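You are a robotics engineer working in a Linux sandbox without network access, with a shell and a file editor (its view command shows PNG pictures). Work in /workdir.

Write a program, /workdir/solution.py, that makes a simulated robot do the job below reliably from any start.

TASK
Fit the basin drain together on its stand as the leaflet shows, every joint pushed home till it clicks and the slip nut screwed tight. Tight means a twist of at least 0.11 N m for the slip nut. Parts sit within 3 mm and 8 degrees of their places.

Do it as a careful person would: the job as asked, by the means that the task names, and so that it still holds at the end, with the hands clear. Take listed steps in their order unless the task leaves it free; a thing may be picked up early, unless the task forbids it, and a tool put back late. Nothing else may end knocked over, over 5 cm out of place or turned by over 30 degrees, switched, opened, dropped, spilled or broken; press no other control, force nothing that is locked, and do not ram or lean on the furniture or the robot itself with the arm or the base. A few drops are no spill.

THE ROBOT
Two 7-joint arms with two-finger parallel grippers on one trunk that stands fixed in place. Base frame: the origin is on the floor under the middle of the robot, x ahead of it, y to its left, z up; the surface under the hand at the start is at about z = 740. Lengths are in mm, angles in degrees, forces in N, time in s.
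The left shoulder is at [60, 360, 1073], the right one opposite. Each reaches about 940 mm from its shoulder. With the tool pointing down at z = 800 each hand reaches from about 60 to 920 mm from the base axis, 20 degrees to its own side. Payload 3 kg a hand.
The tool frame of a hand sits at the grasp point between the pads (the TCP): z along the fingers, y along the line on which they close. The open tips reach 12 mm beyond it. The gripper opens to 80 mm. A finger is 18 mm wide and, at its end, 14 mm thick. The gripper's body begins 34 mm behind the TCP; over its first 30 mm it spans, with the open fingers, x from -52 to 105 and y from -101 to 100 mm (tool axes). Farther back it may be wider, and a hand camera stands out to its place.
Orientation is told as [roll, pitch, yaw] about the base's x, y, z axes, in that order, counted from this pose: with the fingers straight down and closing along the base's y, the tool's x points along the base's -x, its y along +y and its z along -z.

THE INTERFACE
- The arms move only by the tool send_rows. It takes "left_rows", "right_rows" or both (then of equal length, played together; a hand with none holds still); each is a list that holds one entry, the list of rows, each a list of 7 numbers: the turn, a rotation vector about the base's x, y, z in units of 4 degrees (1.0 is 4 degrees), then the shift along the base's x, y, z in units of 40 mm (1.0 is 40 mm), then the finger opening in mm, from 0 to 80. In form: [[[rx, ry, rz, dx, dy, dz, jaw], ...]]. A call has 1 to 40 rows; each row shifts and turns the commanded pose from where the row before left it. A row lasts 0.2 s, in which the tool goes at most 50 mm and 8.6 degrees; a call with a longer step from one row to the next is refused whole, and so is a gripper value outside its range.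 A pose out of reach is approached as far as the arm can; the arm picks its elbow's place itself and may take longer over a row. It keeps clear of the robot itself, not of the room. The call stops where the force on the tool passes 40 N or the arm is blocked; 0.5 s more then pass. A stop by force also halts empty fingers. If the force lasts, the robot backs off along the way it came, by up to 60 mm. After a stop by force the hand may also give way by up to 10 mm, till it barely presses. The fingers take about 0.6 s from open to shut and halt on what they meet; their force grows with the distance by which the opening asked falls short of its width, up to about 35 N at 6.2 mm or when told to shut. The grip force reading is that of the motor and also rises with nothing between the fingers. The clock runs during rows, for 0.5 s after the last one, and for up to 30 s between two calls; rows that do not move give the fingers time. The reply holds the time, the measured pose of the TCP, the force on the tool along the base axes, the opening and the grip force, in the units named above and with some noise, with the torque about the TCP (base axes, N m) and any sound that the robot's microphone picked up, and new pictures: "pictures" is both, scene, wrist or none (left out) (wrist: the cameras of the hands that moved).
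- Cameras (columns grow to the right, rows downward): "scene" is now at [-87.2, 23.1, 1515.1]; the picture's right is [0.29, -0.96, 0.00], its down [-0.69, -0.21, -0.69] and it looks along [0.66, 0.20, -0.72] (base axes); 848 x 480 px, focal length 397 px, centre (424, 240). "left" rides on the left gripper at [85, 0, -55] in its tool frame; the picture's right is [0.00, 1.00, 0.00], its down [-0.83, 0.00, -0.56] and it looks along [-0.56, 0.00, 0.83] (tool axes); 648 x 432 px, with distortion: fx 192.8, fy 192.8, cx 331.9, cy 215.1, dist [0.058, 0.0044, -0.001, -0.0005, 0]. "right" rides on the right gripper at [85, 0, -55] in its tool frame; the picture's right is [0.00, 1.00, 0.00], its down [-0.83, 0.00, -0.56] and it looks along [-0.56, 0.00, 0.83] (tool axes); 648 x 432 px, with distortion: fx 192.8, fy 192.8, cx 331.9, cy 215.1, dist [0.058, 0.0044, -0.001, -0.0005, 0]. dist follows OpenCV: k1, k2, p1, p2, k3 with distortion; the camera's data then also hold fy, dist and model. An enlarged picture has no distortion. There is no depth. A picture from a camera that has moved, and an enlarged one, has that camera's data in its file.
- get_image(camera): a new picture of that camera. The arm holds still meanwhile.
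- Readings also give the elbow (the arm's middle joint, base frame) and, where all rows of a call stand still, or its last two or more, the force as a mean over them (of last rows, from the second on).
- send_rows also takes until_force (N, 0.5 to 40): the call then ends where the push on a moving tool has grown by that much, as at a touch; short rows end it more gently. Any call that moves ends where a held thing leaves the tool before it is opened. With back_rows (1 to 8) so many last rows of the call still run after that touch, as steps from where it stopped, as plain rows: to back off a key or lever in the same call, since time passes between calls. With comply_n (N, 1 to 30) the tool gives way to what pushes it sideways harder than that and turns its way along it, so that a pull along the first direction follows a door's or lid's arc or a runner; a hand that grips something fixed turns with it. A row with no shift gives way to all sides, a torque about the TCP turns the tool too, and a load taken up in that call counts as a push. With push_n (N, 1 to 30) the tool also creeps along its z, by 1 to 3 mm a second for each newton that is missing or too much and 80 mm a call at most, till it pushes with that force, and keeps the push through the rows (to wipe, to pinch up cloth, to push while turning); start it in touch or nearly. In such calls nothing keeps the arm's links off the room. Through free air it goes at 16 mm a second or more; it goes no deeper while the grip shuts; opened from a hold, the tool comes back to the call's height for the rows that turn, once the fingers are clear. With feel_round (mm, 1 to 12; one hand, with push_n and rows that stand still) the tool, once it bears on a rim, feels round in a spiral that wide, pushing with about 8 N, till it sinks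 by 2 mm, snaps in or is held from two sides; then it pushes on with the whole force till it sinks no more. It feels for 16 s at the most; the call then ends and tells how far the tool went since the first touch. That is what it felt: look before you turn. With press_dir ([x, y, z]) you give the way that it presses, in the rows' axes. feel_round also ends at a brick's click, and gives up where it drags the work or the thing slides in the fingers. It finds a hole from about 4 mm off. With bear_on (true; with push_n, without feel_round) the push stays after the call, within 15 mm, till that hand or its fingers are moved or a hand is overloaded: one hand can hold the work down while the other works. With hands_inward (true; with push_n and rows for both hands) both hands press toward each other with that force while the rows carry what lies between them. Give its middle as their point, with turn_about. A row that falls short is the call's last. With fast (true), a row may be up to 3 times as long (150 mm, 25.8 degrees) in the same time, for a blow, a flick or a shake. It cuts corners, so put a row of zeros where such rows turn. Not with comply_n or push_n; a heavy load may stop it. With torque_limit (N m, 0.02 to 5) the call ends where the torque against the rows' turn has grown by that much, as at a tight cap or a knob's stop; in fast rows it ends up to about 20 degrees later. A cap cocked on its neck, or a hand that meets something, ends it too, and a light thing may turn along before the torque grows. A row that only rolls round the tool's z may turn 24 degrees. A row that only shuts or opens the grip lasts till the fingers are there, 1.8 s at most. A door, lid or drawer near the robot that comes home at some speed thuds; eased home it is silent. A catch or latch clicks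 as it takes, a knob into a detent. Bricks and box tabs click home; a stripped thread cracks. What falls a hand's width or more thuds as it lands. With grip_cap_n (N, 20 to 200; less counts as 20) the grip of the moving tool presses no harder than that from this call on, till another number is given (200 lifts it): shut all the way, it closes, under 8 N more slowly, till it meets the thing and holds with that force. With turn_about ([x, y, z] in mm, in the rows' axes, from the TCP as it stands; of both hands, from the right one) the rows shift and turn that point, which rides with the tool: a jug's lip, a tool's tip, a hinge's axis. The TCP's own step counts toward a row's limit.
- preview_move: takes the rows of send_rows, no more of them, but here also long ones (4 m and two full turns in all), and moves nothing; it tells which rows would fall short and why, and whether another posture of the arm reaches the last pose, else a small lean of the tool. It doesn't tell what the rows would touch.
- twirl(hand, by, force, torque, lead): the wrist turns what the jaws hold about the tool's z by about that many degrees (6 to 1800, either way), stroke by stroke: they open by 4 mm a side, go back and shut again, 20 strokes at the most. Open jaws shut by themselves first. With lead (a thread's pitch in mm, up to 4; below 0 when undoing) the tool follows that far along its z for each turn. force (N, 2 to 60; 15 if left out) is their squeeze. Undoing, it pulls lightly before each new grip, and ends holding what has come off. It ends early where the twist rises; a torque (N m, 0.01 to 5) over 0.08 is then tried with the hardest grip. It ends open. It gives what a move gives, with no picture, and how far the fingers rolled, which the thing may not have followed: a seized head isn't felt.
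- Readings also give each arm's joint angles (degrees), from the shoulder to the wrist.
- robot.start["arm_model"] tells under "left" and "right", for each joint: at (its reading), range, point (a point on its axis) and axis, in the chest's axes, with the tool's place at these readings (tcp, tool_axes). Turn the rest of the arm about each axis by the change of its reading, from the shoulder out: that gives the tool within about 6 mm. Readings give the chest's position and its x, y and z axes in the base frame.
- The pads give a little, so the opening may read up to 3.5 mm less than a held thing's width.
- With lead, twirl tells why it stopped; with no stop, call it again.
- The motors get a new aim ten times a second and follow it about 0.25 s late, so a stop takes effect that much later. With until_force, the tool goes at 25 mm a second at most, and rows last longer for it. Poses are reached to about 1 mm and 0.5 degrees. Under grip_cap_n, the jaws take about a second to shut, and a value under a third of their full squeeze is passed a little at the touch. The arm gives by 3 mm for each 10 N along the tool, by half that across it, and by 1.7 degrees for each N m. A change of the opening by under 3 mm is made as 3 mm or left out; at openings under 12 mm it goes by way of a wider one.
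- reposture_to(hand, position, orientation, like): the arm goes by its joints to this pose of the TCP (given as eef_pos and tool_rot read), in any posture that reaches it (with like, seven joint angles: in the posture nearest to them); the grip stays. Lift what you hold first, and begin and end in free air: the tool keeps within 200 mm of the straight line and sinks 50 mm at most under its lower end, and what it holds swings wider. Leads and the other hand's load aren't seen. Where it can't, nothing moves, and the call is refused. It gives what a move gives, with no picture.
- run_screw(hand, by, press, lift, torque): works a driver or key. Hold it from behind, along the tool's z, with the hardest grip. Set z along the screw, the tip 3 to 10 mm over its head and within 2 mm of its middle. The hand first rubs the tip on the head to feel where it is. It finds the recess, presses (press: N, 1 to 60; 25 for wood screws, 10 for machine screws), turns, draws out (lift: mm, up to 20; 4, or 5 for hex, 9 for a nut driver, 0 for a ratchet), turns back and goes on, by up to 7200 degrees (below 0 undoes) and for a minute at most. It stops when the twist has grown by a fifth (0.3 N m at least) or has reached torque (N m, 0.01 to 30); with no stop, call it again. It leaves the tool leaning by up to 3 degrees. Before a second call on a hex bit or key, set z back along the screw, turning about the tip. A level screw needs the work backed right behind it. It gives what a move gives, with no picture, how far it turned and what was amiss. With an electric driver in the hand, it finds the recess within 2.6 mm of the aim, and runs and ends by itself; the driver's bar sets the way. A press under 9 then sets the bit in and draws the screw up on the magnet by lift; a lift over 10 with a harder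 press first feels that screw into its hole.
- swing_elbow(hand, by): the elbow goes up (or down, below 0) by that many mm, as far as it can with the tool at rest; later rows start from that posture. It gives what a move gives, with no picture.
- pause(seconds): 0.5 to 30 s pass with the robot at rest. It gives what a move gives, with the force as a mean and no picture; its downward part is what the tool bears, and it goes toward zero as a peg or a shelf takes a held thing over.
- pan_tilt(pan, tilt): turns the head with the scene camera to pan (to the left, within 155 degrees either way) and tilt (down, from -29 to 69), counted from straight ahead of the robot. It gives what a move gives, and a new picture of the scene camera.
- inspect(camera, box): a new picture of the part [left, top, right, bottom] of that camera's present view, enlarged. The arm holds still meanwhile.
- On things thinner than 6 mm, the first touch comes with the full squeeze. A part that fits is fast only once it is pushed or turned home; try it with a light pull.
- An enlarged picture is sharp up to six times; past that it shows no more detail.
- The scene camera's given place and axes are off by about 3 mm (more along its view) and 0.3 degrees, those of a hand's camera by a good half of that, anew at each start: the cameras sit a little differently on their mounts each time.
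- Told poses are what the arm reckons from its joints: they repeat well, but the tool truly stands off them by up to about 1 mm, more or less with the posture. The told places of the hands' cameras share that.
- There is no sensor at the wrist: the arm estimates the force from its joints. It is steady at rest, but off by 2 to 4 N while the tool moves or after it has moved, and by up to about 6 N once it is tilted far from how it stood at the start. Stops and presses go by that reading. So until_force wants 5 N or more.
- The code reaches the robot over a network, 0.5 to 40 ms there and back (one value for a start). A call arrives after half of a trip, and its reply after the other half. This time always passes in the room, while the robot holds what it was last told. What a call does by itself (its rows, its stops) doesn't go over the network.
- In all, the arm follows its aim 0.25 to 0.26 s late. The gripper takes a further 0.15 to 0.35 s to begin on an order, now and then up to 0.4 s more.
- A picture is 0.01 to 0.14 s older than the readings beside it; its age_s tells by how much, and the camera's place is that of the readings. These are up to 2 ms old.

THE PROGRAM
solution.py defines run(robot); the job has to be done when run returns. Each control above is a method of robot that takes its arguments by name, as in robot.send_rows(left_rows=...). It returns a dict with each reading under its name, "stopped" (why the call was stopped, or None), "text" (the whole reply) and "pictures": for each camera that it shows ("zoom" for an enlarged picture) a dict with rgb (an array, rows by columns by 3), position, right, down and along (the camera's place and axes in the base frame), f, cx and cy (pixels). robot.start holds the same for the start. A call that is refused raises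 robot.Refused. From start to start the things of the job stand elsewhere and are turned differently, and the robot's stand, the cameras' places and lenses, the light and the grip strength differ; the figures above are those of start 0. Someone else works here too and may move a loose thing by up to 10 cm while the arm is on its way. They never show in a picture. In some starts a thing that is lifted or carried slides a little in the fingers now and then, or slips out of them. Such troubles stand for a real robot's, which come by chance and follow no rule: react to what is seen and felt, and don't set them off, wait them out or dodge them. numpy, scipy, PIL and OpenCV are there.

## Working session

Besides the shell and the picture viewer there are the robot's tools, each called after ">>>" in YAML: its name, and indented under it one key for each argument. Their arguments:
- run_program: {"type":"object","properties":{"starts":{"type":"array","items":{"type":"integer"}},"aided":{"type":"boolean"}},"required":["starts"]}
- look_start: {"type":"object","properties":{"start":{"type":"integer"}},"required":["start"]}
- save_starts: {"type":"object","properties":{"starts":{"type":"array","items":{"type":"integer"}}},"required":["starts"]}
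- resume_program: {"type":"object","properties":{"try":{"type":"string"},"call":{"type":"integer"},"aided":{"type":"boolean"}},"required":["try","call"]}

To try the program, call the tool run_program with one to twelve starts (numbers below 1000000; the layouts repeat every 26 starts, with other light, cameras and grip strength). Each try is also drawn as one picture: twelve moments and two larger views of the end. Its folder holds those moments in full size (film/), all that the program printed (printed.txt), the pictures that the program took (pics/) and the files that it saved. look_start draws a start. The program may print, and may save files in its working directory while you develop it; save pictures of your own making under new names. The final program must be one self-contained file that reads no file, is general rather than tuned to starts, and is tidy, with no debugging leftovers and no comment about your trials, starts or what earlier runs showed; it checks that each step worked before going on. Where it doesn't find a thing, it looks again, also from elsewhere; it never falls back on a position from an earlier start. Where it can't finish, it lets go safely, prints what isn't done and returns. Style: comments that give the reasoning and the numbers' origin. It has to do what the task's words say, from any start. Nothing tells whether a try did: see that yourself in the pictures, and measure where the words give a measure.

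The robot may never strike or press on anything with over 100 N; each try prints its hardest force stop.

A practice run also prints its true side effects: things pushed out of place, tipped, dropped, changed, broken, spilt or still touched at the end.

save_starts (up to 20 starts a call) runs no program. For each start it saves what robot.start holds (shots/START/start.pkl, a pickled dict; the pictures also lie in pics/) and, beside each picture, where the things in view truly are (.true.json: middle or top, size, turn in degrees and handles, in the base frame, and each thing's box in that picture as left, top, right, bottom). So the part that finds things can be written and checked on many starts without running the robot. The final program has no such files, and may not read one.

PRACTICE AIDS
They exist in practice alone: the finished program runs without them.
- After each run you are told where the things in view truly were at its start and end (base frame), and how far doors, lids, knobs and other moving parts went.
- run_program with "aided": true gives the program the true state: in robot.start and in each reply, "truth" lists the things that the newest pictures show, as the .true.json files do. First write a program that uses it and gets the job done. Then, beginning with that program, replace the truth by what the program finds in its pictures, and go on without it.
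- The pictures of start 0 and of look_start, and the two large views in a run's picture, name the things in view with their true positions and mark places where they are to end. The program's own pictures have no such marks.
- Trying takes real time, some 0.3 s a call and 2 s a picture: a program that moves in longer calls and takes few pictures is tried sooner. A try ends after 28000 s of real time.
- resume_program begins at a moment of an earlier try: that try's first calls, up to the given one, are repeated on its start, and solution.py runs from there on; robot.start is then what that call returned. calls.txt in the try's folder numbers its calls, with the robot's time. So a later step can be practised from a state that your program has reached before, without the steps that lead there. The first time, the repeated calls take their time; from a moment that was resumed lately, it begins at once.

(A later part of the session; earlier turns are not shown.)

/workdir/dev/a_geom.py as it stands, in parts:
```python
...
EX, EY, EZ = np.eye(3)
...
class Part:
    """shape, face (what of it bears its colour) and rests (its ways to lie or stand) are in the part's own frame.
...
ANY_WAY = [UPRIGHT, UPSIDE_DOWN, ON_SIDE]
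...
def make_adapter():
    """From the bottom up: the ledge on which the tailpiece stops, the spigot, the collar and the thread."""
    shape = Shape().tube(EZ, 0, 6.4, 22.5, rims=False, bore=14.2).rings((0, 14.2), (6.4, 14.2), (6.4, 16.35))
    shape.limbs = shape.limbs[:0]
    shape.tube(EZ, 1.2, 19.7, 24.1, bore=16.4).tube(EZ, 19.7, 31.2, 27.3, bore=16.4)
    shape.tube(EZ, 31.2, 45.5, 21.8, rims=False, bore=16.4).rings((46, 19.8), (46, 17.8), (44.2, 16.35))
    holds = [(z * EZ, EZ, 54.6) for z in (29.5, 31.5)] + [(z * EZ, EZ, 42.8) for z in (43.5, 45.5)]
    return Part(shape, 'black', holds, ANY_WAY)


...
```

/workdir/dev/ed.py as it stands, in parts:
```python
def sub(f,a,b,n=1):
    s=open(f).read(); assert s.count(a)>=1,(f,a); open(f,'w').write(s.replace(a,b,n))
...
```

```bash
cd /workdir/dev; cat b_arm.py c_vision.py
```

```text
# ------------------------------------------------------------------------------------------- arms

HAND_CAMERA, PADS = np.array([85.0, 0, -55]), 4 * EZ  # in the tool frame: the camera, and the middle between the pads


def hand_balls(opening):
    """The hand as balls (x, y, z, radius) in the tool frame.

    The sizes come from pictures of one hand taken by the other.  The radii include the room wanted:
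    about 1.5 mm at the fingers and 4 mm elsewhere.
    """
    w = opening / 2
    pads = [(x, s * (w + y), z, r) for s in (-1, 1)
            for x, y, z, r in [(x, 7.5, z, 8.0) for x in (-3, 3) for z in (0, 7)] + [(-7, 7.5, 11, 3.5), (7, 7.5, 11, 3.5)]]
    pads += [(x, s * (w + 1.5), 12.5, 1.5) for s in (-1, 1) for x in (-6, 0, 6)]  # their sharp inner edges
    links = [(x, s * (w + y), z, 9.0) for s in (-1, 1) for x in (-3, 3) for y, z in ((14, -11), (20, -20), (20, -30))]
    palm = [(x, y, -40, 10.0) for x in (-12, 0, 12) for y in np.linspace(-96, 96, 17)]
    body = [(0, y, z, 25.0) for y in np.linspace(-84, 84, 7) for z in (-62, -92)]
    camera = [(92, 0, -66, 26.0), (68, 0, -78, 13.0), (46, 0, -86, 13.0)]
    back = [(-41, y, z, 15.0) for y in (-5, 5) for z in (-54, -71)]
    wrist = [(0, 0, z, 52.0) for z in range(-140, -280, -32)] + [(0, y, -132, 32.0) for y in (-64, 64)]
    return np.array(pads + links + palm + body + camera + back + wrist, float)


def hand_shape(opening):
    """What of the hand stands in its camera's way, in the tool frame."""
    w = opening / 2
    shape = Shape().box([-19, -103, -60], [19, 103, -32.5])
    for s in (-1, 1):
        shape.box([-10.5, min(s * w, s * (w + 16.5)), -6.5], [10.5, max(s * w, s * (w + 16.5)), 14.5])
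        shape.box([-12, min(s * (w + 7), s * (w + 28)), -34], [12, max(s * (w + 7), s * (w + 28)), -5])
    return shape


def finger_edges(opening):
    """The edges that the camera sees at the fingertips: round the white strip behind each pad, and the pad's heel."""
    shape = Shape()
    for s in (-1, 1):
        pad, strip, back = s * (opening / 2 + np.array([2, 9.0, 14]))
        shape.lines([9.5, pad, 9.8], [9.5, back, 9.8], [9.5, back, -4.4], shut=False, step=2.7)
        shape.lines([9.5, strip, 9.8], [9.5, strip, -4.4], [-8.5, strip, -4.4], shut=False, step=2.7)
    return shape


class Arm:
    """The kinematics of one arm, from robot.start['arm_model'].  Everything works on many postures at once."""

    def __init__(self, model, chest):
        self.zero = np.radians(model['at'])
        self.limits = np.array(model['range'], float)
        self.limits += [5, -5]
        self.limits[3, 0] = 36  # the elbow is stretched at 27 degrees, and the arm feels little there
        self.axes = unit(np.array(model['axis'], float)) @ chest[:3, :3].T
        self.points = place(chest, np.array(model['point'], float))
        self.tool = chest @ pose(Rotation.from_matrix(np.array(model['tool_axes']).T).as_matrix(), model['tcp'])
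        self.skew = np.array([np.cross(a, -np.eye(3)) for a in self.axes])
        self.whim = np.zeros((3, 3))  # a cost on the tool's axes, changed so as not to fail the same way again

    def chain(self, Q):
        """The tool's poses, and each joint's axis and a point on it."""
        n = len(Q)
        R, t = np.tile(np.eye(3), (n, 1, 1)), np.zeros((n, 3))
        axes, points = np.empty((n, 7, 3)), np.empty((n, 7, 3))
        for i, a in enumerate((np.radians(Q) - self.zero).T[:, :, None, None]):
            axes[:, i], points[:, i] = R @ self.axes[i], R @ self.points[i] + t
            R = R @ (np.eye(3) + np.sin(a) * self.skew[i] + (1 - np.cos(a)) * (self.skew[i] @ self.skew[i]))
            t = points[:, i] - R @ self.points[i]
        T = np.tile(np.eye(4), (n, 1, 1))
        T[:, :3, :3], T[:, :3, 3] = R, t
        return T @ self.tool, axes, points

    def strain(self, Q):
        """How awkward postures are (near a joint's end, elbow swung out or stretched), and the slope of that."""
        low = np.maximum(self.limits[:, 0] + 25 - Q, 0) / 25
        high = np.maximum(Q - self.limits[:, 1] + 25, 0) / 25
        weight = np.array([0, 0, 1 / 60, 0, 1 / 200, 0, 0]) ** 2
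        return (low ** 2 + high ** 2 + weight * Q ** 2).sum(1), 2 * (high - low) / 25 + 2 * weight * Q

    def solve(self, goals, near=None):
        """Elbow-up postures for the tool poses goals, and which of them truly get there.

        With near, the postures that follow on from those; else the least strained ones.
        """
        if near is None:
            Q = np.tile([0.0, 20, 0, 110, 0, 60, 0], (len(goals), 1))
            wrist = goals[:, :3, 3] - 200 * goals[:, :3, 2] - self.points[0]
            facing = heading(self.chain(Q[:1])[0][0, :3, 3] - self.points[0])
            Q[:, 0] = (np.degrees(np.arctan2(wrist[:, 1], wrist[:, 0])) - facing) * self.axes[0, 2]
            T, axes, _ = self.chain(Q)
            M = np.swapaxes(T[:, :3, :3], 1, 2) @ goals[:, :3, :3]
            roll = np.degrees(np.arctan2(M[:, 1, 0] - M[:, 0, 1], M[:, 0, 0] + M[:, 1, 1]))
            Q[:, 6] = roll * np.sign((axes[:, 6] * T[:, :3, 2]).sum(1))
        else:
            Q = np.broadcast_to(near, (len(goals), 7)).astype(float)
        rounds = 36 if near is None else 14
        for i in range(rounds + 1):
            T, axes, points = self.chain(Q)
            miss = np.hstack([(goals[:, :3, 3] - T[:, :3, 3]) / 250,
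                              Rotation.from_matrix(goals[:, :3, :3] @ np.swapaxes(T[:, :3, :3], 1, 2)).as_rotvec()])
            if i == rounds:
                return Q, (norm(miss[:, :3], axis=1) < 1.0 / 250) & (norm(miss[:, 3:], axis=1) < 0.006)
            J = np.concatenate([np.cross(axes, T[:, None, :3, 3] - points) / 250, axes], 2)
            ease = np.zeros_like(Q)
            if near is None and 6 < i < rounds - 5:  # the spare freedom goes to easing the strain
                ease = np.radians(np.clip(-250 * self.strain(Q)[1], -8, 8))
            for _ in range(2):  # the second time without the joints that would run into their ends
                rest = miss - (J * ease[:, :, None]).sum(1)
                damped = np.linalg.solve(np.swapaxes(J, 1, 2) @ J + 2e-3 * np.eye(6), rest[..., None])
                step = np.degrees(ease + (J @ damped)[..., 0])
                free = ~((Q <= self.limits[:, 0]) & (step < 0) | (Q >= self.limits[:, 1]) & (step > 0))
                if free.all():
                    break
                J, ease = J * free[:, :, None], ease * free
            Q = Q + step / np.maximum(np.abs(step).max(1, keepdims=True) / 25, 1)
            if near is None and i <= 6:  # the last joint may go round either way
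                middle = self.limits[6].mean()
                Q[:, 6] = (Q[:, 6] - middle + 180) % 360 - 180 + middle
                Q[:, :6] = np.clip(Q[:, :6], *self.limits[:6].T)
            else:
                Q = np.clip(Q, *self.limits.T)

    def balls(self, Q):
        """The tool's poses, and the upper arm, forearm and wrist as balls (with 10 mm of room)."""
        T, axes, p = self.chain(Q)
        shoulder, elbow, wrist = p[:, 1], p[:, 3], p[:, 5]
        forearm = wrist + axes[:, 4] * np.sign(((elbow - wrist) * axes[:, 4]).sum(1, keepdims=True)) * 384
        spots = [((shoulder + p[:, 2]) / 2, 80), (p[:, 2], 80), (elbow + 45 * axes[:, 3], 85), (elbow - 45 * axes[:, 3], 85)]
        spots += [(forearm + (wrist - forearm) * s, 72) for s in (0.0, 0.2, 0.4)]
        spots += [(forearm + (wrist - forearm) * s + side * out * axes[:, 5], 62)
                  for s, out in ((0.6, 45), (0.8, 70), (1.0, 75)) for side in (-1, 1)]
        spots += [(wrist, 66)]
        return T, np.stack([np.hstack([c, np.full((len(Q), 1), r)]) for c, r in spots], 1)


# ----------------------------------------------------------------------------------------- seeing

TONE_WEIGHTS = np.float32([0.5, 0.6, 0.8])  # brightness counts least at an edge, as shadows have edges too
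FAINT = 0.06  # the wood's grain changes the tones by some 0.02 a pixel, the edges of parts by 0.1 and more


def ramp(x, zero, one):
    return np.clip((x - zero) / (one - zero), 0, 1)


class View:
    """One enlarged picture, or several from one place put side by side.  screen is what of the robot hides things."""

    def __init__(self, pictures, screen=Shape()):
        first = pictures[0]
        self.screen = screen
        self.eye, self.f = np.array(first['position'], float), float(first['f'])
        self.axes = np.array([first['right'], first['down'], first['along']], float)
        spans = np.array([(np.array([[0, 0], p['rgb'].shape[1::-1]]) - [p['cx'], p['cy']]) * self.f / p['f'] for p in pictures])
        low, high = spans[:, 0].min(0), spans[:, 1].max(0)
        self.centre, self.size = -low - 0.5, np.round(high - low).astype(int)  # cx and cy count from a pixel's corner
        rgb = np.zeros((*self.size[::-1], 3), np.float32)
        for p, (corner, _) in zip(pictures, spans):
            k = self.f / p['f']
            warp = np.hstack([k * np.eye(2), (corner - low + (k - 1) / 2)[:, None]])
            tile = cv2.warpAffine(p['rgb'].astype(np.float32), warp, tuple(self.size), borderMode=cv2.BORDER_REPLICATE)
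            left = max(0, int(corner[0] - low[0]))
            rgb[:, left:] = tile[:, left:]
        # Logarithms of brightness, red over green and green over blue: shade changes only the first.
        logs = np.log(cv2.GaussianBlur(rgb, (0, 0), 0.9) + 10)
        self.tones = np.dstack([logs.mean(2), logs[..., 0] - logs[..., 1], logs[..., 1] - logs[..., 2]])
        self.colours = {}

    def colour(self, name):
        """How surely each pixel has that colour.  All is told against the bench's wood, which takes out the cast."""
        if not self.colours:
            light, red, yellow = cv2.split(cv2.GaussianBlur(self.tones, (0, 0), 1.2))
            wood = (abs(red - 0.25) < 0.18) & (abs(yellow - 0.42) < 0.2)
            wood[0, 0] = True
            red, yellow = red - np.median(red[wood]), yellow - np.median(yellow[wood])
            share = wood.astype(np.float32) + 1e-3
            light = light - cv2.blur(light * share, (301, 301)) / cv2.blur(share, (301, 301))
            grey = ramp(yellow, -0.07, -0.19)
            self.colours = {
                'grey': grey, 'white': grey * ramp(light, 0.0, 0.2), 'dark': ramp(light, -0.4, -0.8),
                'black': np.maximum(grey * ramp(light, 0.3, 0.0), ramp(light, -0.9, -1.3)),
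                'chrome': ramp(yellow, -0.03, -0.14) * ramp(light, 0.4, 0.2),
                'orange': ramp(red, 0.25, 0.4) * ramp(yellow, 0.15, 0.35),
                'yellow': ramp(yellow, 0.2, 0.4) * ramp(red, 0.28, 0.15), 'blue': ramp(yellow, -0.5, -0.7),
                'green': ramp(red, -0.3, -0.5) * ramp(yellow, -0.3, -0.15)}
        return self.colours[name]

    def creases(self, p):
        """The edges, smeared by 2 mm at the point p, as the cosine and sine of twice their direction; up to 1 long."""
        blur = 2.2 / self.grain(p)
        dx, dy = (cv2.Sobel(self.tones, cv2.CV_32F, *order, scale=0.25) * TONE_WEIGHTS for order in ((1, 0), (0, 1)))
        xx, yy, xy = (dx * dx).sum(2), (dy * dy).sum(2), (dx * dy).sum(2)
        pairs = blur * cv2.GaussianBlur(np.dstack([xx - yy, 2 * xy]) / (xx + yy + FAINT ** 2)[..., None], (0, 0), blur)
        return self.blank(pairs / np.maximum(norm(pairs, axis=2, keepdims=True), 1), Shape())

    def along_creases(self, creases, P, across, steps):
        """How well an outline runs along the creases, when shifted by each of the steps."""
        u, v = unit(self.pixels(P + across) - self.pixels(P)).T
        return (self.read(creases, P + steps[:, None]) * np.stack([u * u - v * v, 2 * u * v], 1)).sum(2).mean(1)

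    def pixels(self, P):
        q = (P - self.eye) @ self.axes.T
        return self.centre + self.f * q[..., :2] / np.maximum(q[..., 2:], 1.0)

    def read(self, image, P):
        """The image at the points P (n x m x 3); zero outside it."""
        return cv2.remap(image, self.pixels(P).astype(np.float32), None, cv2.INTER_LINEAR)

    def grain(self, p):
        """The mm that one pixel spans at the point p."""
        return norm(p - self.eye) / self.f

    def blank(self, image, shape, colour=None):
        """A copy of the image with zeros on the robot and on the shape's cylinders.

        Its boxes are only backdrop; but a pale colour can't be told against the tall one, the leaflet.
        """
        image, hulls = image.astype(np.float32), shape.hulls()
        tall = [hull for hull in hulls[len(shape.rods):] if colour in ('white', 'chrome') and np.ptp(hull[:, 2]) > 100]
        for hull in hulls[:len(shape.rods)] + tall + self.screen.hulls():
            if ((hull - self.eye) @ self.axes[2]).min() > 5:
                cv2.fillConvexPoly(image, cv2.convexHull(np.round(self.pixels(hull)).astype(np.int32)), 0.0)
        return image

    def outline(self, shape, others):
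        """What this view shows of the shape's outline."""
        P, across = shape.outline(self.eye)
        uv = self.pixels(P)
        seen = ((uv > 5) & (uv < self.size - 6)).all(1) & ~(others + self.screen).hides(P, self.eye)
        return P[seen], across[seen]

    def in_sight(self, shape, others):
        """The share of the shape's outline that this view shows."""
        return len(self.outline(shape, others)[0]) / len(shape.outline(self.eye)[0])

    def shares(self, P):
        """What each outline point counts for: they lie 4 mm apart, but those of a rim that is seen edge on fall together."""
        uv = self.pixels(P) * self.grain(P.mean(0))
        return 1 / np.exp(-cdist(uv, uv, 'sqeuclidean') / 4.5).sum(1)

    def edges(self, P, across, blur):
        """For each outline point, how far across it the picture has an edge (within about blur mm), and how surely."""
        step = self.grain(P.mean(0))
        s = step * np.arange(-(n := int(2.5 * blur / step) + 7), n + 1)
        line = P[:, None] + s[:, None] * across[:, None]
        along = 1.5 * step * np.cross(across, unit(P - self.eye))[:, None]
        tones = sum(self.read(self.tones, line + k * along) for k in (-1, 0, 1)) / 3
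        slope = norm((tones[:, 2:] - tones[:, :-2]) * TONE_WEIGHTS, axis=2)
        slope = cv2.morphologyEx(slope, cv2.MORPH_TOPHAT, np.ones((1, 9), np.uint8))  # shadows and highlights have wider edges
        before, peak, after = slope[:, :-2], slope[:, 1:-1], slope[:, 2:]
        where = s[2:-2] + step * np.clip(0.5 * (after - before) / np.maximum(2 * peak - before - after, 1e-6), -0.5, 0.5)
        weight = (peak > before) * (peak >= after) * peak ** 2 / (peak ** 2 + (FAINT / 1.5) ** 2)
        weight = weight * np.exp(-0.5 * (where / blur) ** 2)
        return (weight * where).sum(1) / (weight.sum(1) + 1e-9), weight.max(1)


def settle(view, shape, T, play, others, reach, axes=np.eye(3), pivot=None):
    """Moves the shape from the pose T till its outline lies on the picture's edges, which may be reach mm off.

    play: how far it may well be off T, along and about the axes.  Gives the pose and the share of
    the outline that found an edge.
    """
    pivot = T[:3, 3] if pivot is None else pivot
    stiff, x, found = 1 / np.array(play, float) ** 2, np.zeros(6), T
    fine = max(0.6, 1.1 * view.grain(pivot))
    for blur in [*np.geomspace(max(reach / 2, fine), fine, 9), fine, fine, fine]:
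        P, across = view.outline(shape.at(found), others)
        if len(P) < 25:
            return T, 0.0
        (off, sure), shares = view.edges(P, across, blur), view.shares(P)
        J = np.hstack([across @ axes, np.radians(np.cross(P - pivot - axes @ x[:3], across) @ axes)])
        # Each point counts as if good to 1.5 blurs, as neighbours share their errors.
        weighted = J.T * sure * shares / (1.5 * blur) ** 2
        x += np.linalg.solve(weighted @ J + np.diag(stiff), 1.3 * weighted @ off - stiff * x)
        found = moved(turn(axes @ x[3:], 1, pivot) @ T, axes @ x[:3])
    return found, float(np.average(sure, weights=shares))


def probes(view, face, P, across):
    """Points that lie 4 mm inside (+1) and outside (-1) the silhouette in the face's outline, and those signs."""
    pairs = np.stack([P - 4 * across, P + 4 * across])
    inside = face.hides(2 * pairs.reshape(-1, 3) - view.eye, view.eye).reshape(2, -1)
    rim = inside[0] != inside[1]
    return pairs[:, rim].reshape(-1, 3), np.where(inside[:, rim].ravel(), 1.0, -1.0)


def tint(view, part):
    """+1 where the picture has the part's colours, -1 where not.  Pipes are black with a coloured band."""
    colour = view.colour(part.colour)
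    if part.colour in ('yellow', 'blue', 'green'):
        colour = np.maximum(colour, view.colour('black'))
    return 2 * colour - 1


def merit(view, part, T, others, edges):
    """How well the part at T explains the picture, up to about 1: by its edges and by the colours along its silhouette.

    Up to 40 % of it may be hidden without loss.
    """
    face = part.face.at(T)
    P, signs = probes(view, face, *face.outline(view.eye))
    if not len(P):
        return 0.0
    # Colours count where nothing else shows, both inside and outside.
    shown = view.read(view.blank(np.ones(view.size[::-1]), others, part.colour), P.reshape(2, -1, 3)).min(0)
    agrees = (view.read(tint(view, part), P.reshape(2, -1, 3)) * signs.reshape(2, -1)).mean(0)
    worth = (edges * min(view.in_sight(face, others) / 0.6, 1) + shown @ agrees / max(shown.sum(), 0.6 * len(shown))) / 2
    if part.colour == 'chrome' and abs(T[2, 2]) > 0.9:  # where it stands, its foot fades into the wood, but its mouth is dark
        mouth = T[:3, 3] + np.mgrid[-7:8:7, -7:8:7, 55:56].reshape(3, -1).T
        worth *= 1 + 0.5 * view.read(view.blank(view.colour('dark'), others), mouth[None]).mean()
    return float(worth)


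# A thing on the bench keeps its height and stays level, but for the errors of the camera's place.
ON_BENCH = (15, 15, 0.5, 0.2, 0.2, 15)
LEANING = (15, 15, 10, 10, 10, 15)


def confirm(view, part, T, others, reach=6.0):
    """The part's pose near T, and its merit."""
    def fit(play, reach, doubt):
        found, edges = settle(view, part.shape, T, play, others, reach, pivot=place(T, part.middle[None])[0])
        if (others.distance(place(found, part.skin)) < -5).mean() > 0.2:  # it can't be inside something else
            return found, 0.0
        return found, merit(view, part, found, others, edges) - doubt

    fits = [fit(ON_BENCH, reach, 0.0)]
    if part.holds and others.distance(place(T, part.skin)).min() < 3:  # a part that fell may lean on what it touches
        fits.append(fit(LEANING, 12.0, 0.05))
    return max(fits, key=lambda found: found[1])


def search(view, part, others, area, expected=None):
    """Looks for the part lying any way with its middle in the area (x, y, x, y); gives its best pose and merit.

    It is favoured to lie as expected, since the tee looks much the same upside down.
    """
    grid = np.mgrid[area[0]:area[2]:5.0, area[1]:area[3]:5.0, 0:1].reshape(3, -1).T
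    centre = grid.mean(0) + (BENCH_Z + 25) * EZ
    if part.holds:  # where the stand's board is, it would lie on that
        grid[:, 2] = 20 * (others.distance(grid + (BENCH_Z + 10) * EZ) < 0)
    colour, agrees = (view.blank(image, others, part.colour) for image in (view.colour(part.colour), tint(view, part)))
    creases = view.creases(centre)

    def favour(T):
        return 0.1 if expected is not None and norm(gap(part.nearest(T, expected), expected)[1]) < 20 else 0.0

    def rough_merits(T, steps):
        """For the part at T shifted by each of the steps; some 80 points of its outline do for that."""
        face = part.face.at(T)
        P, across = face.outline(view.eye)
        P, across = P[::1 + len(P) // 90], across[::1 + len(P) // 90]
        Q, signs = probes(view, face, P, across)
        colours = view.read(agrees, Q + steps[:, None]) @ signs / len(Q) if len(Q) else 0.0
        return (view.along_creases(creases, P, across, steps) + colours) / 2

    patch = np.mgrid[-20:21:10.0, -20:21:10.0, 0:1].reshape(3, -1).T
    guesses = []
    for lies in part.lies(float(np.clip(900 / part.size, 4, 15))):  # no point moves by over 16 mm in a step
        if part is PARTS['leaflet']:  # it faces the robot
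            lies = lies[lies[:, 0, 0] > 0.6]
        spots = grid
        if len(grid) > 500 and part.colour != 'chrome':  # only where its colour shows; but chrome mirrors the wood
            spots = grid[view.read(colour, (grid + place(lies[0], part.middle[None]))[None] + patch[:, None]).mean(0) > 0.12]
        # The outline changes slowly with the place, so one serves for a tile a quarter of the distance wide.
        tiles = np.floor(spots[:, :2] / (norm(centre - view.eye) / 4)) @ [1, 1000]
        for tile in np.unique(tiles):
            here = spots[tiles == tile]
            for T in lies:
                scores = rough_merits(moved(T, here.mean(0)), here - here.mean(0))
                guesses.append((scores.max() + favour(T), moved(T, here[scores.argmax()])))
    guesses.sort(key=lambda guess: -guess[0])
    likely = [T for score, T in guesses[:10] if score > 0.6 * guesses[0][0] > 0] + ([] if expected is None else [expected])
    if part.face is FLANGE:
        likely = [board_heading(view, part, T, others) for T in likely]
    fits = [confirm(view, part, T, others) for T in likely]
    return max(fits, key=lambda found: found[1] + favour(found[0]), default=(None, 0.0))


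def board_heading(view, stand, T, others):
    """The stand at T, turned about its flange till the board's edges fit.  The board has the bench's colour."""
    T = settle(view, stand.face, T, ON_BENCH, others, 6.0)[0]

    def support(turned):
        P, across = view.outline(stand.shape.at(turned), others)
        return view.edges(P, across, 2.5)[1].sum() if len(P) else 0.0

    return max((T @ turn(EZ, a) for a in np.arange(0, 360, 1.5)), key=support)


def wall_line(view, others):
    """The y of the studs on the left, which begin 20 mm beyond the bench's edge; no grain runs that way."""
    def support(y):
        P = np.array([[x, y, BENCH_Z] for x in np.arange(600, 1050, 5.0)])
        return view.edges(P, np.tile(EY, (len(P), 1)), 2.5)[1][~others.hides(P, view.eye)].sum()

    return max(np.arange(560, 950, 2.0), key=support) + 20
```

```bash
cd /workdir/dev; cat t_rest.py; cat o1.py; cat lib.py; cat pl.sh; cat f_dev.py; cat t_kin.py
```

```text
# every part in every rest, near where it lay: can the job go on?
from t_kin import *
def one(s,name,k,yaw):
    st,at=layout(s); r=Fake(st); j=KJob(r); OUT.clear(); t0=time.time()
    for h in HANDS: j.park(h)
    j.at=at; j.wall={1:830,21:778}.get(s,731); j.front=min(place(T,PARTS[n].skin)[:,0].min() for n,T in at.items())
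    for n in JOINTS:
        if n==name: break
        j.at.pop(n); j.attach(n,NUT_LOOSE if n=='slip nut' else JOINTS[n].seat)
    c=place(j.at[name],PARTS[name].middle[None])[0]*[1,1,0]; j.at[name]=moved(turn(EZ,yaw)@PARTS[name].rests[k],c)
    tr=j.persist(functools.partial(j.fit,name),tries=1)
    print(s,name,'rest',k,' '.join(OUT)[:120],'<<%s>>'%tr if tr else '','%.0fs'%(time.time()-t0),flush=True)
if __name__=='__main__':
    s=int(sys.argv[1]); rng=np.random.default_rng(s)
    for name in sys.argv[2:] or JOINTS:
        for k in range(len(PARTS[name].rests)): one(s,name,k,rng.uniform(0,360))
from t_kin import *
g=grasps_of('adapter'); P=PARTS['adapter']
def desc(m):
    ang=np.degrees(np.arccos(-g.poses[m,2,2])).round(); pad=place(g.poses[m],PADS[None])[:,0,2].round(); cam=np.sign(g.poses[m,2,0].round(2))
    return sorted(set(zip(g.widths[m].round().astype(int).tolist(),ang.astype(int).tolist())))
print('all',desc(np.ones(len(g.poses),bool)))
for k,r in enumerate(P.rests): print(k,desc(g.over_bench(r)))
for n in ('slip nut','cap'):
    g=grasps_of(n); print(n,desc(g.over_bench(PARTS[n].rests[1])))
import pickle,time,glob,sys,os
exec(''.join(open('/workdir/dev/'+f).read() for f in ['a_geom.py','b_arm.py',os.environ.get('VIS','c_vision.py'),'d_plan.py'] if os.path.exists('/workdir/dev/'+f)))
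np.set_printoptions(precision=2,suppress=True,linewidth=200)
TN={'stand':'drain stand','medium pipe':'medium drain pipe','tee':'sanitary tee','long pipe':'long drain pipe','trap':'drain trap','adapter':'trap adapter','tailpiece':'chrome tailpiece','slip nut':'slip nut','short pipe':'short drain pipe','cap':'test cap','leaflet':'leaflet'}
def centre(n,T): return place(T,(np.array([102.5,0,23.5]) if n=='stand' else PARTS[n].middle)[None])[0]
def rgb_of(v):
    l,a,b=cv2.split(v.tones); g=l-(a-b)/3
    return np.clip(np.exp(np.dstack([g-b,g,g+a]))-10,0,255).astype(np.uint8).copy()
def draw(v,im,shape,others=Shape(),col=(0,255,0)):
    P,_=v.outline(shape,others)
    for u in v.pixels(P): cv2.circle(im,tuple(int(x) for x in np.round(u*16)),10,col,-1,cv2.LINE_AA,4)
#!/bin/bash
python3 /workdir/dev/pz.py "$@" | tr -d '\n' | sed -E 's/@[0-9]+//g; s/(s[0-9]+) (s[0-9]+ )+(s[0-9]+)/\1-\3/g; s/, /,/g; s/\[([0-9]+) head\] ?\[[0-9]+ head\]/H\1/g' | tr -s ' '; echo


# ============ development wrapper
import pickle, time, traceback, base64
np.set_printoptions(precision=1,suppress=True,linewidth=250)
TN={'stand':'drain stand','medium pipe':'medium drain pipe','tee':'sanitary tee','long pipe':'long drain pipe','trap':'drain trap','adapter':'trap adapter','tailpiece':'chrome tailpiece','slip nut':'slip nut','short pipe':'short drain pipe','cap':'test cap'}
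class D: truths={}; f=None; n=0; truth={}; name=''; job=None; k=0; view=None; im=None
def log(*a): print(*a,file=D.f,flush=True)
def tr(*names): return ' | '.join('%s %s y%s t%s'%(n[:4],[int(c) for c in D.truth[TN[n]]['centre']],D.truth[TN[n]]['yaw'],D.truth[TN[n]]['tilt']) for n in names if TN.get(n) in D.truth)
class Spy:
    def __init__(s,r): s.r=r; s.start=r.start; s.Refused=r.Refused
    def __getattr__(s,c):
        def f(**k):
            D.n+=1
            try: r=getattr(s.r,c)(**k)
            except s.r.Refused as e: D.n-=1; log('REFUSED',c,k,e); raise
            for t in r.get('truth') or []: D.truth[t['name']]=t
            if c=='inspect': D.truths[D.n]=dict(D.truth)
            if c in('send_rows','reposture_to','twirl'):
                h=k.get('hand') or ('left' if 'left_rows' in k else 'right')
                o={a:np.round(b,2).tolist() for a,b in k.items() if a not in('hand','left_rows','right_rows','pictures','position','orientation','like','press_dir','turn_about')}
                known=('t:','left_','right_','chest','head','left joints','right joints','stops so far','truth')
                extra=[l.replace('the force on the tool changed by as much as was asked','FORCE').split('; the commanded')[0] for l in r['text'].split('\n') if l and not l.startswith(known)]
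                dq=' dq%.0f'%np.abs(np.array(k['like'])-r[h+'_joint angles']).max() if 'like' in k else ''
                log('  %d %s %s t%.0f'%(D.n,c[:4],h[0],r['t']),o or '',np.array(r[h+'_eef_pos']),np.array(r[h+'_tool_rot']),'F',np.array(r[h+'_ft_force']),'w%.1f'%r[h+'_grip_width']+dq,extra or '',tr(D.name,'stand') if o or extra else '')
            return r
        return f
def rgb_of(v):
    l,a,b=cv2.split(v.tones); g=l-(a-b)/3
    return np.clip(np.exp(np.dstack([g-b,g,g+a]))-10,0,255).astype(np.uint8).copy()
def flush():
    if D.view is not None: cv2.imwrite('v%03d.jpg'%D.k,D.im)
    D.view=None
def mark(v,shape,others=Shape(),col=(0,255,0)):
    if v is not D.view:
        flush(); D.view=v; D.im=rgb_of(v); D.k=D.n
    for u in v.pixels(v.outline(shape,others)[0]): cv2.circle(D.im,tuple(int(x) for x in np.round(u*16)),10,col,-1,cv2.LINE_AA,4)
def wrap(cls,name,after):
    old=getattr(cls,name) if isinstance(cls,type) else cls[name]
    def new(*a,**k):
        t=time.process_time(); r=old(*a,**k); after(r,time.process_time()-t,*a,**k); return r
    if isinstance(cls,type): setattr(cls,name,new)
    else: cls[name]=new
def pname(part): return next((n for n,p in PARTS.items() if p is part),'stand')
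def err(n,T):
    c=place(T,(np.array([102.5,0,23.5]) if n=='stand' else PARTS[n].middle)[None])[0]
    return '%s err%s'%(c,c-D.truth[TN[n]]['centre'] if TN.get(n) in D.truth else '')
def a_search(r,t,view,part,others,area,expected=None):
    log('search',pname(part),'v%03d m%.2f'%(D.n,r[1]),'' if r[0] is None else err(pname(part),r[0]),'%.1fs'%t)
    mark(view,part.shape.at(r[0] if r[0] is not None else np.eye(4)),others)
D.fits=[]
def a_settle(r,t,view,shape,T,play,others,*a,**k):
    if play is not ON_BENCH and play is not LEANING:
        n=next((n for n,p in PARTS.items() if p.shape is shape),'stand'); d,w=gap(T,r[0])
        if play[0]==9: return
        if play[1]==2 and play[2]!=6: D.fits.append((view,r)); return
        log('settle',n,'v%03d e%.2f'%(D.n,r[1]),'moved',d,w,err(n,r[0]),'yaw%.1f'%heading(r[0][:3,0])); mark(view,shape.at(r[0]),others,(0,255,0) if n=='stand' else (0,255,255))
_hold=Workplace.see_hold
def see_hold(self):
    was=self.load.hold; D.fits=[]
    try: return _hold(self)
    finally:
        if self.load and D.fits:
            log('hold',self.load.name,'v%03d'%D.n,'%.2f best %.2f n%d'%(D.fits[-1][1][1],max(r[1] for v,r in D.fits),len(D.fits)),'moved',*gap(was,self.load.hold),err(self.load.name,self.carried())); mark(D.fits[0][0],self.load.part.shape.at(self.carried()),Shape(),(255,0,255))
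Workplace.see_hold=see_hold
def snapshot(self):
    l=self.load
    return dict(n=D.n,at=dict(self.at),fitted=dict(self.fitted),rough=set(self.rough),mounts=self.mounts,offsets=dict(self.offsets),load=l and (l.hand,l.name,l.hold,l.width),now={k:v for k,v in self.now.items() if k.startswith(('left','right'))},truth=dict(D.truth))
D.records=[]
def a_look(r,t,self,hand,P,margin):
    import sys; D.records.append({**snapshot(self),'kind':sys._getframe(2).f_code.co_name,'hand':hand})
wrap(Body,'look',a_look)
def a_dip(home,t,self,seat,way):
    hand=self.load.hand; D.records.append({**snapshot(self),'kind':'dip','hand':hand,'home':home}); d=gap(home,self.tool(hand))[0]; log('dip',self.load.name,'off',d-way*(d@way),'short %.1f'%(-d@way))
wrap(Job,'feel_in',a_dip)
wrap(Job,'attach',lambda r,t,self,name,seat: self.load and seat is not None and D.records.append({**snapshot(self),'kind':'seated','hand':self.load.hand}))
def a_plan(r,t,arms,rooms,name,T,*a):
    log('plan',name,None if r is None else (r[0],'hold',grasps_of(name).poses[r[1]][:3,3],'z',(T@grasps_of(name).poses[r[1]])[:3,2],'q',r[2].round(),None if r[3] is None else r[3][0][:3,3]),'%.1fs'%t)
G=globals(); wrap(G,'search',a_search); wrap(G,'settle',a_settle); wrap(G,'plan_pick',a_plan)
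_persist=Job.persist
def persist(self,step,tries=8):
    name=getattr(step,'args',['tighten' if getattr(step,'__name__','')=='tighten' else 'end'])[0]
    if D.skip and name!=D.skip: return None
    D.skip=None
    D.name={'tighten':'slip nut'}.get(name,name); D.job=self; log('=====',name,'call',D.n,'cpu %.0f'%time.process_time())
    st={k:v for k,v in self.__dict__.items() if k not in('robot','now','parts','arms')}
    st['lenses']={k:{**v,'rgb':v['rgb'].shape} for k,v in st['lenses'].items()}
    if self.load is None: pickle.dump((st,D.model,name),open('state_%d.pkl'%D.n,'wb'))
    return _persist(self,step,min(tries,G.get('TRIES',8)))
Job.persist=persist; D.skip=None; D.troubles=[]
def t_init(self,*a):
    Exception.__init__(self,*a); log('TROUBLE',D.n,*a); D.troubles.append('%d %s'%(D.n,a[0]))
Trouble.__init__=t_init
def a_strokes(r,t,*a): log('strokes',None if r is None else (r[0],r[2],r[1][:3,2],r[3].round()),'%.1fs'%t)
wrap(G,'plan_strokes',a_strokes)
wrap(G,'plan_drag',lambda r,t,*a: log('drag',r and (r[0],r[2],r[3].round()),'%.1fs'%t))
wrap(Body,'see_fingers',lambda r,t,self,hand: log('fingers',hand,self.offsets.get(hand)))
wrap(Job,'see_nut',lambda r,t,*a: log('nut down %.1f'%r))
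def a_confirm(r,t,view,part,T,others,reach=6.0):
    if reach==9.0: D.conf.append('%s %.2f'%(pname(part)[:3],r[1]))
D.conf=[]; wrap(G,'confirm',a_confirm)
def a_survey(r,t,self): log('survey',' '.join(D.conf),'bias',self.bias,'wall %.0f'%self.wall); D.conf=[]
wrap(Workplace,'survey',a_survey)
_run=run; _init=Job.__init__
def run(robot):
    D.f=open('log.txt','w'); spy=Spy(robot)
    for t in robot.start.get('truth') or []: D.truth[t['name']]=t
    if 'STATE' in G:
        st,D.model,D.skip=pickle.loads(base64.b64decode(STATE)); D.n=CALL
        st['lenses']={k:{**v,'rgb':np.zeros(v['rgb'],np.uint8)} for k,v in st['lenses'].items()}
        spy.start={**robot.start,'arm_model':D.model,'pictures':st['lenses']}
        def init(self,r):
            _init(self,r); self.__dict__.update(st)
            self.parts['stand']=make_stand(sum((PARTS[n].shape.at(T) for n,T in self.fitted.items()), Shape()))
        Job.__init__=init
    else: D.model=robot.start['arm_model']
    try: _run(spy)
    except Exception: log(traceback.format_exc()); print(traceback.format_exc()[-400:])
    pickle.dump(D.records,open('records.pkl','wb')); pickle.dump(D.truths,open('truths.pkl','wb')); flush(); log('cpu %.0f'%time.process_time()); print('; '.join(D.troubles)[:200])
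from t_plan import *
import resource,warnings; warnings.simplefilter('ignore')
exec(open('e_job.py').read())
class Fake:
    class Refused(Exception): pass
    def __init__(s,st):
        s.start=st; s.now=dict(st); chest=pose(np.array(st['chest axes']).T,st['chest position']); s.A={h:Arm(st['arm_model'][h],chest) for h in HANDS}; s.n=0; s.job=None; s.want=50; s.turned=0
    def set(s,h,q):
        T=s.A[h].chain(np.array(q)[None])[0][0]; s.now[h+'_joint angles']=list(q); s.now[h+'_eef_pos']=T[:3,3]
        s.now[h+'_tool_rot']=Rotation.from_matrix(T[:3,:3]@TOOL_DOWN).as_euler('xyz',degrees=True); s.n+=1
        return {**s.now,'stopped':None,'text':'heard: snap'}
    def reposture_to(s,hand,position,orientation,like): return s.set(hand,like)
    def send_rows(s,turn_about=(0,0,0),torque_limit=None,**k):
        h='left' if 'left_rows' in k else 'right'; rows=np.array(k[h+'_rows'][0]); q=np.array(s.now[h+'_joint angles'],float); T=s.A[h].chain(q[None])[0][0]
        s.now[h+'_grip_width']=rows[-1,6] or s.want; ab=T[:3,:3].T@np.array(turn_about,float)
        if torque_limit:
            s.turned+=1
            if s.turned>2: return {**s.set(h,q),'stopped':'torque'}
        for r in rows:
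            T=moved(turn(r[:3]*4,1,T[:3,3]+T[:3,:3]@ab)@T,r[3:6]*40); Q,ok=s.A[h].solve(T[None],q); q=Q[0]
        if not ok[0]: OUT.append('(unreached)')
        return s.set(h,q)
OUT=[]
def wrap(cls,name,after):
    old=getattr(cls,name) if isinstance(cls,type) else cls[name]
    def new(*a,**k):
        r=old(*a,**k); after(r,*a,**k); return r
    if isinstance(cls,type): setattr(cls,name,new)
    else: cls[name]=new
wrap(globals(),'plan_pick',lambda p,arms,rooms,n,T,*a: OUT.append('%s:%s'%(n[:3],'%s%s'%(p[0][0],'' if p[3] is None else '>') if p else 'NONE')))
wrap(Job,'draw_stand',lambda r,j,by: norm(by)>20 and OUT.append('d%.0f'%norm(by)))
wrap(globals(),'plan_drag',lambda p,*a,**k: OUT.append('drag:%s'%((p[0],p[2].round().tolist()) if p else 'NONE',)))
wrap(globals(),'plan_strokes',lambda p,*a: OUT.append('str:%s'%('%s%d'%(p[0][0],p[2]) if p else 'NONE')))
class KJob(Job):
    def survey(s):
        for h in HANDS: s.park(h)
    def see_part(s,*a): pass
    def see_stand(s,*a,**k): pass
    def see_hold(s): return True
    def see_tailpiece(s,h): pass
    def see_joint(s,h,n): return s.at['stand']@JOINTS[n].seat
    def see_nut(s,h): return 6.5*(s.robot.turned>0)
    def grip(s,h,w): s.robot.want=w-1; Job.grip(s,h,w)
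def trial(s,change=None):
    st,at=layout(s); r=Fake(st); j=KJob(r); OUT.clear(); t0=time.time()
    if change: change(at)
    for h in HANDS: j.park(h)
    j.at=at; j.wall={1:830,21:778}.get(s,731); j.front=min(place(T,PARTS[n].skin)[:,0].min() for n,T in at.items())
    for n in [*list(JOINTS)[:7],'tighten',*list(JOINTS)[7:]]:
        tr=j.persist(j.tighten if n=='tighten' else functools.partial(j.fit,n),tries=1)
        if tr:
            OUT.append('<<%s>>'%tr); j.load=None; j.at.pop(n,None); j.back_away()
            if n!='tighten': j.attach(n,NUT_LOOSE if n=='slip nut' else JOINTS[n].seat)
    print(s,' '.join(OUT),'slid%.0f'%norm(j.drawn),'%d calls %.0fs %dMB'%(r.n,time.time()-t0,resource.getrusage(0).ru_maxrss/1024),flush=True)
if __name__=='__main__':
    for s in map(int,sys.argv[1:]): trial(s)
```

```bash
cd /workdir/dev; mkdir -p bak3; cp a_geom.py b_arm.py c_vision.py d_plan.py e_job.py bak3/; cat ed.py; python3 - <<'E'
from ed import *
sub('a_geom.py',"""    holds = [(z * EZ, EZ, 54.6) for z in (29.5, 31.5)] + [(z * EZ, EZ, 42.8) for z in (43.5, 45.5)]
    return Part(shape, 'black', holds, ANY_WAY)""","""    holds = [(z * EZ, EZ, width) for z, width in ((7, 48.2), (29.5, 54.6), (31.5, 54.6), (43.5, 42.8), (45.5, 42.8))]
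    return Part(shape, 'black', holds, ANY_WAY)""")
E
python3 o1.py; timeout 500 python3 t_rest.py 20 adapter
```

```text
def sub(f,a,b,n=1):
    s=open(f).read(); assert s.count(a)>=1,(f,a); open(f,'w').write(s.replace(a,b,n))
def span(f,a,b,new):
    s=open(f).read(); i=s.index(a); j=s.index(b,i+1); open(f,'w').write(s[:i]+new+s[j:])
all [(43, -9223372036854775808), (43, 0), (43, 15), (43, 30), (43, 45), (43, 60), (43, 75), (43, 90), (43, 105), (48, -9223372036854775808), (48, 75), (48, 90), (48, 105), (48, 120), (48, 135), (48, 165), (48, 180), (55, -9223372036854775808), (55, 0), (55, 15), (55, 30), (55, 45), (55, 60), (55, 75), (55, 90), (55, 105), (55, 180)]
0 [(43, -9223372036854775808), (43, 0), (43, 15), (43, 30), (43, 45), (43, 60), (43, 75), (55, -9223372036854775808), (55, 0), (55, 15), (55, 30), (55, 45), (55, 60)]
1 [(48, -9223372036854775808), (48, 120), (48, 135), (48, 165), (48, 180), (55, -9223372036854775808), (55, 180)]
2 [(43, 30), (43, 45), (43, 60), (43, 75), (43, 90), (43, 105), (48, 75), (48, 90), (48, 105), (48, 120), (48, 135), (55, 30), (55, 45), (55, 60), (55, 75), (55, 90), (55, 105)]
slip nut [(54, -9223372036854775808), (54, 165), (54, 180)]
cap [(55, -9223372036854775808), (55, 165), (55, 180)]
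20 adapter rest 0 ada:l  4s
20 adapter rest 1 ada:l> ada:r  11s
20 adapter rest 2 ada:l  4s
```

```bash
cd /workdir/dev; cat pz.py; tail -3 ../runs/042_start168/calls.txt; cat ../runs/042_start168/printed.txt | head -30
```

```text
# pz.py RUN FROM TO [cols cellw] : list the calls and a montage of the zooms with the hand's TCP
import sys,json,glob,numpy as np,cv2
d='/workdir/runs/'+sys.argv[1]; a,b=int(sys.argv[2]),int(sys.argv[3]); cols=int(sys.argv[4]) if len(sys.argv)>4 else 5; w=int(sys.argv[5]) if len(sys.argv)>5 else 280
calls=[l.split() for l in open(d+'/calls.txt')]
ins=[int(c[0]) for c in calls if c[3]=='inspect']; fs=dict(zip(ins,sorted(glob.glob(d+'/pics/*_zoom.json'),key=lambda f:int(f.split('/')[-1].split('_')[0]))))
M=np.array([[0,1,0],[-0.83,0,-0.56],[-0.56,0,0.83]]); cells=[]; out=[]
for c in calls:
    n=int(c[0])
    if not a<=n<=b: continue
    if n not in fs: out.append('%s%d@%.0f'%(c[3][0],n,float(c[1]))); continue
    p=json.load(open(fs[n])); R=np.array([p['right'],p['down'],p['along']]).T@M; t=np.array(p['position'])-R@[85,0,-55]
    lab='head' if p['position'][2]>1400 and p['position'][0]<100 else '%s z%s'%(t.round().astype(int).tolist(),R[:,2].round(1).tolist())
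    out.append('\n[%d %s]'%(n,lab)); im=cv2.imread(fs[n][:-4]+'png'); h=int(w*0.72); k=min(w/im.shape[1],h/im.shape[0]); im=cv2.resize(im,None,fx=k,fy=k,interpolation=cv2.INTER_AREA)
    cell=np.zeros((h,w,3),np.uint8); cell[:im.shape[0],:im.shape[1]]=im[:h,:w]; cv2.putText(cell,str(n),(3,14),0,0.5,(0,255,255),1); cells.append(cell)
print(' '.join(out))
if cells:
    cells+=[cells[0]*0]*(-len(cells)%cols); cv2.imwrite('/workdir/dev/m.png',np.vstack([np.hstack(cells[i:i+cols]) for i in range(0,len(cells),cols)]))
234 410.9 s inspect
235 411.4 s inspect
236 411.4 s inspect
Setback: the part slipped out of the fingers.
Setback: no free way for the arm.
Setback: the trap is nowhere to be seen.
Setback: the trap is nowhere to be seen.
Setback: the trap is nowhere to be seen.
Setback: the trap is nowhere to be seen.
Setback: the trap is nowhere to be seen.
Setback: the trap is nowhere to be seen.
Setback: the trap is nowhere to be seen.
Stopped, as the trap is nowhere to be seen.  Not done: fit the trap; fit the adapter; fit the tailpiece; fit the slip nut; tighten the slip nut; fit the short pipe; fit the cap; put the stand back
```

```bash
cd /workdir/dev; ./pl.sh 042_start168 140 236 5 290
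```

```text
s140 s141 r142 r143 H144 s146 r147 r148 [149 [822,-42,854] z[0.4,0.0,-0.9]] s150-s153 [154 [854,-40,816] z[0.4,0.0,-0.9]] r155 r156 [157 [690,-152,818] z[-0.1,0.4,-0.9]] s158-s161 r162 r163 s164 r165 r166 [167 [672,-116,856] z[0.2,-0.3,-0.9]] s168-s172 [173 [691,-150,818] z[0.2,-0.3,-0.9]] r174 r175 r176 s177 r178 r179 [180 [794,286,1016] z[-0.0,-0.0,-1.0]] s181-s183 r184 r185 r186 [187 [635,123,926] z[0.9,-0.1,-0.5]] [188 [635,124,925] z[0.9,-0.1,-0.5]] s189 [190 [784,113,891] z[0.9,-0.1,-0.4]] s191-s203 [204 [783,112,891] z[0.9,-0.1,-0.4]] s205-s213 r214 r215 r216 r217 r218 r219 r220 H221 H223 H225 H227 H229 H231 H233 H235
```

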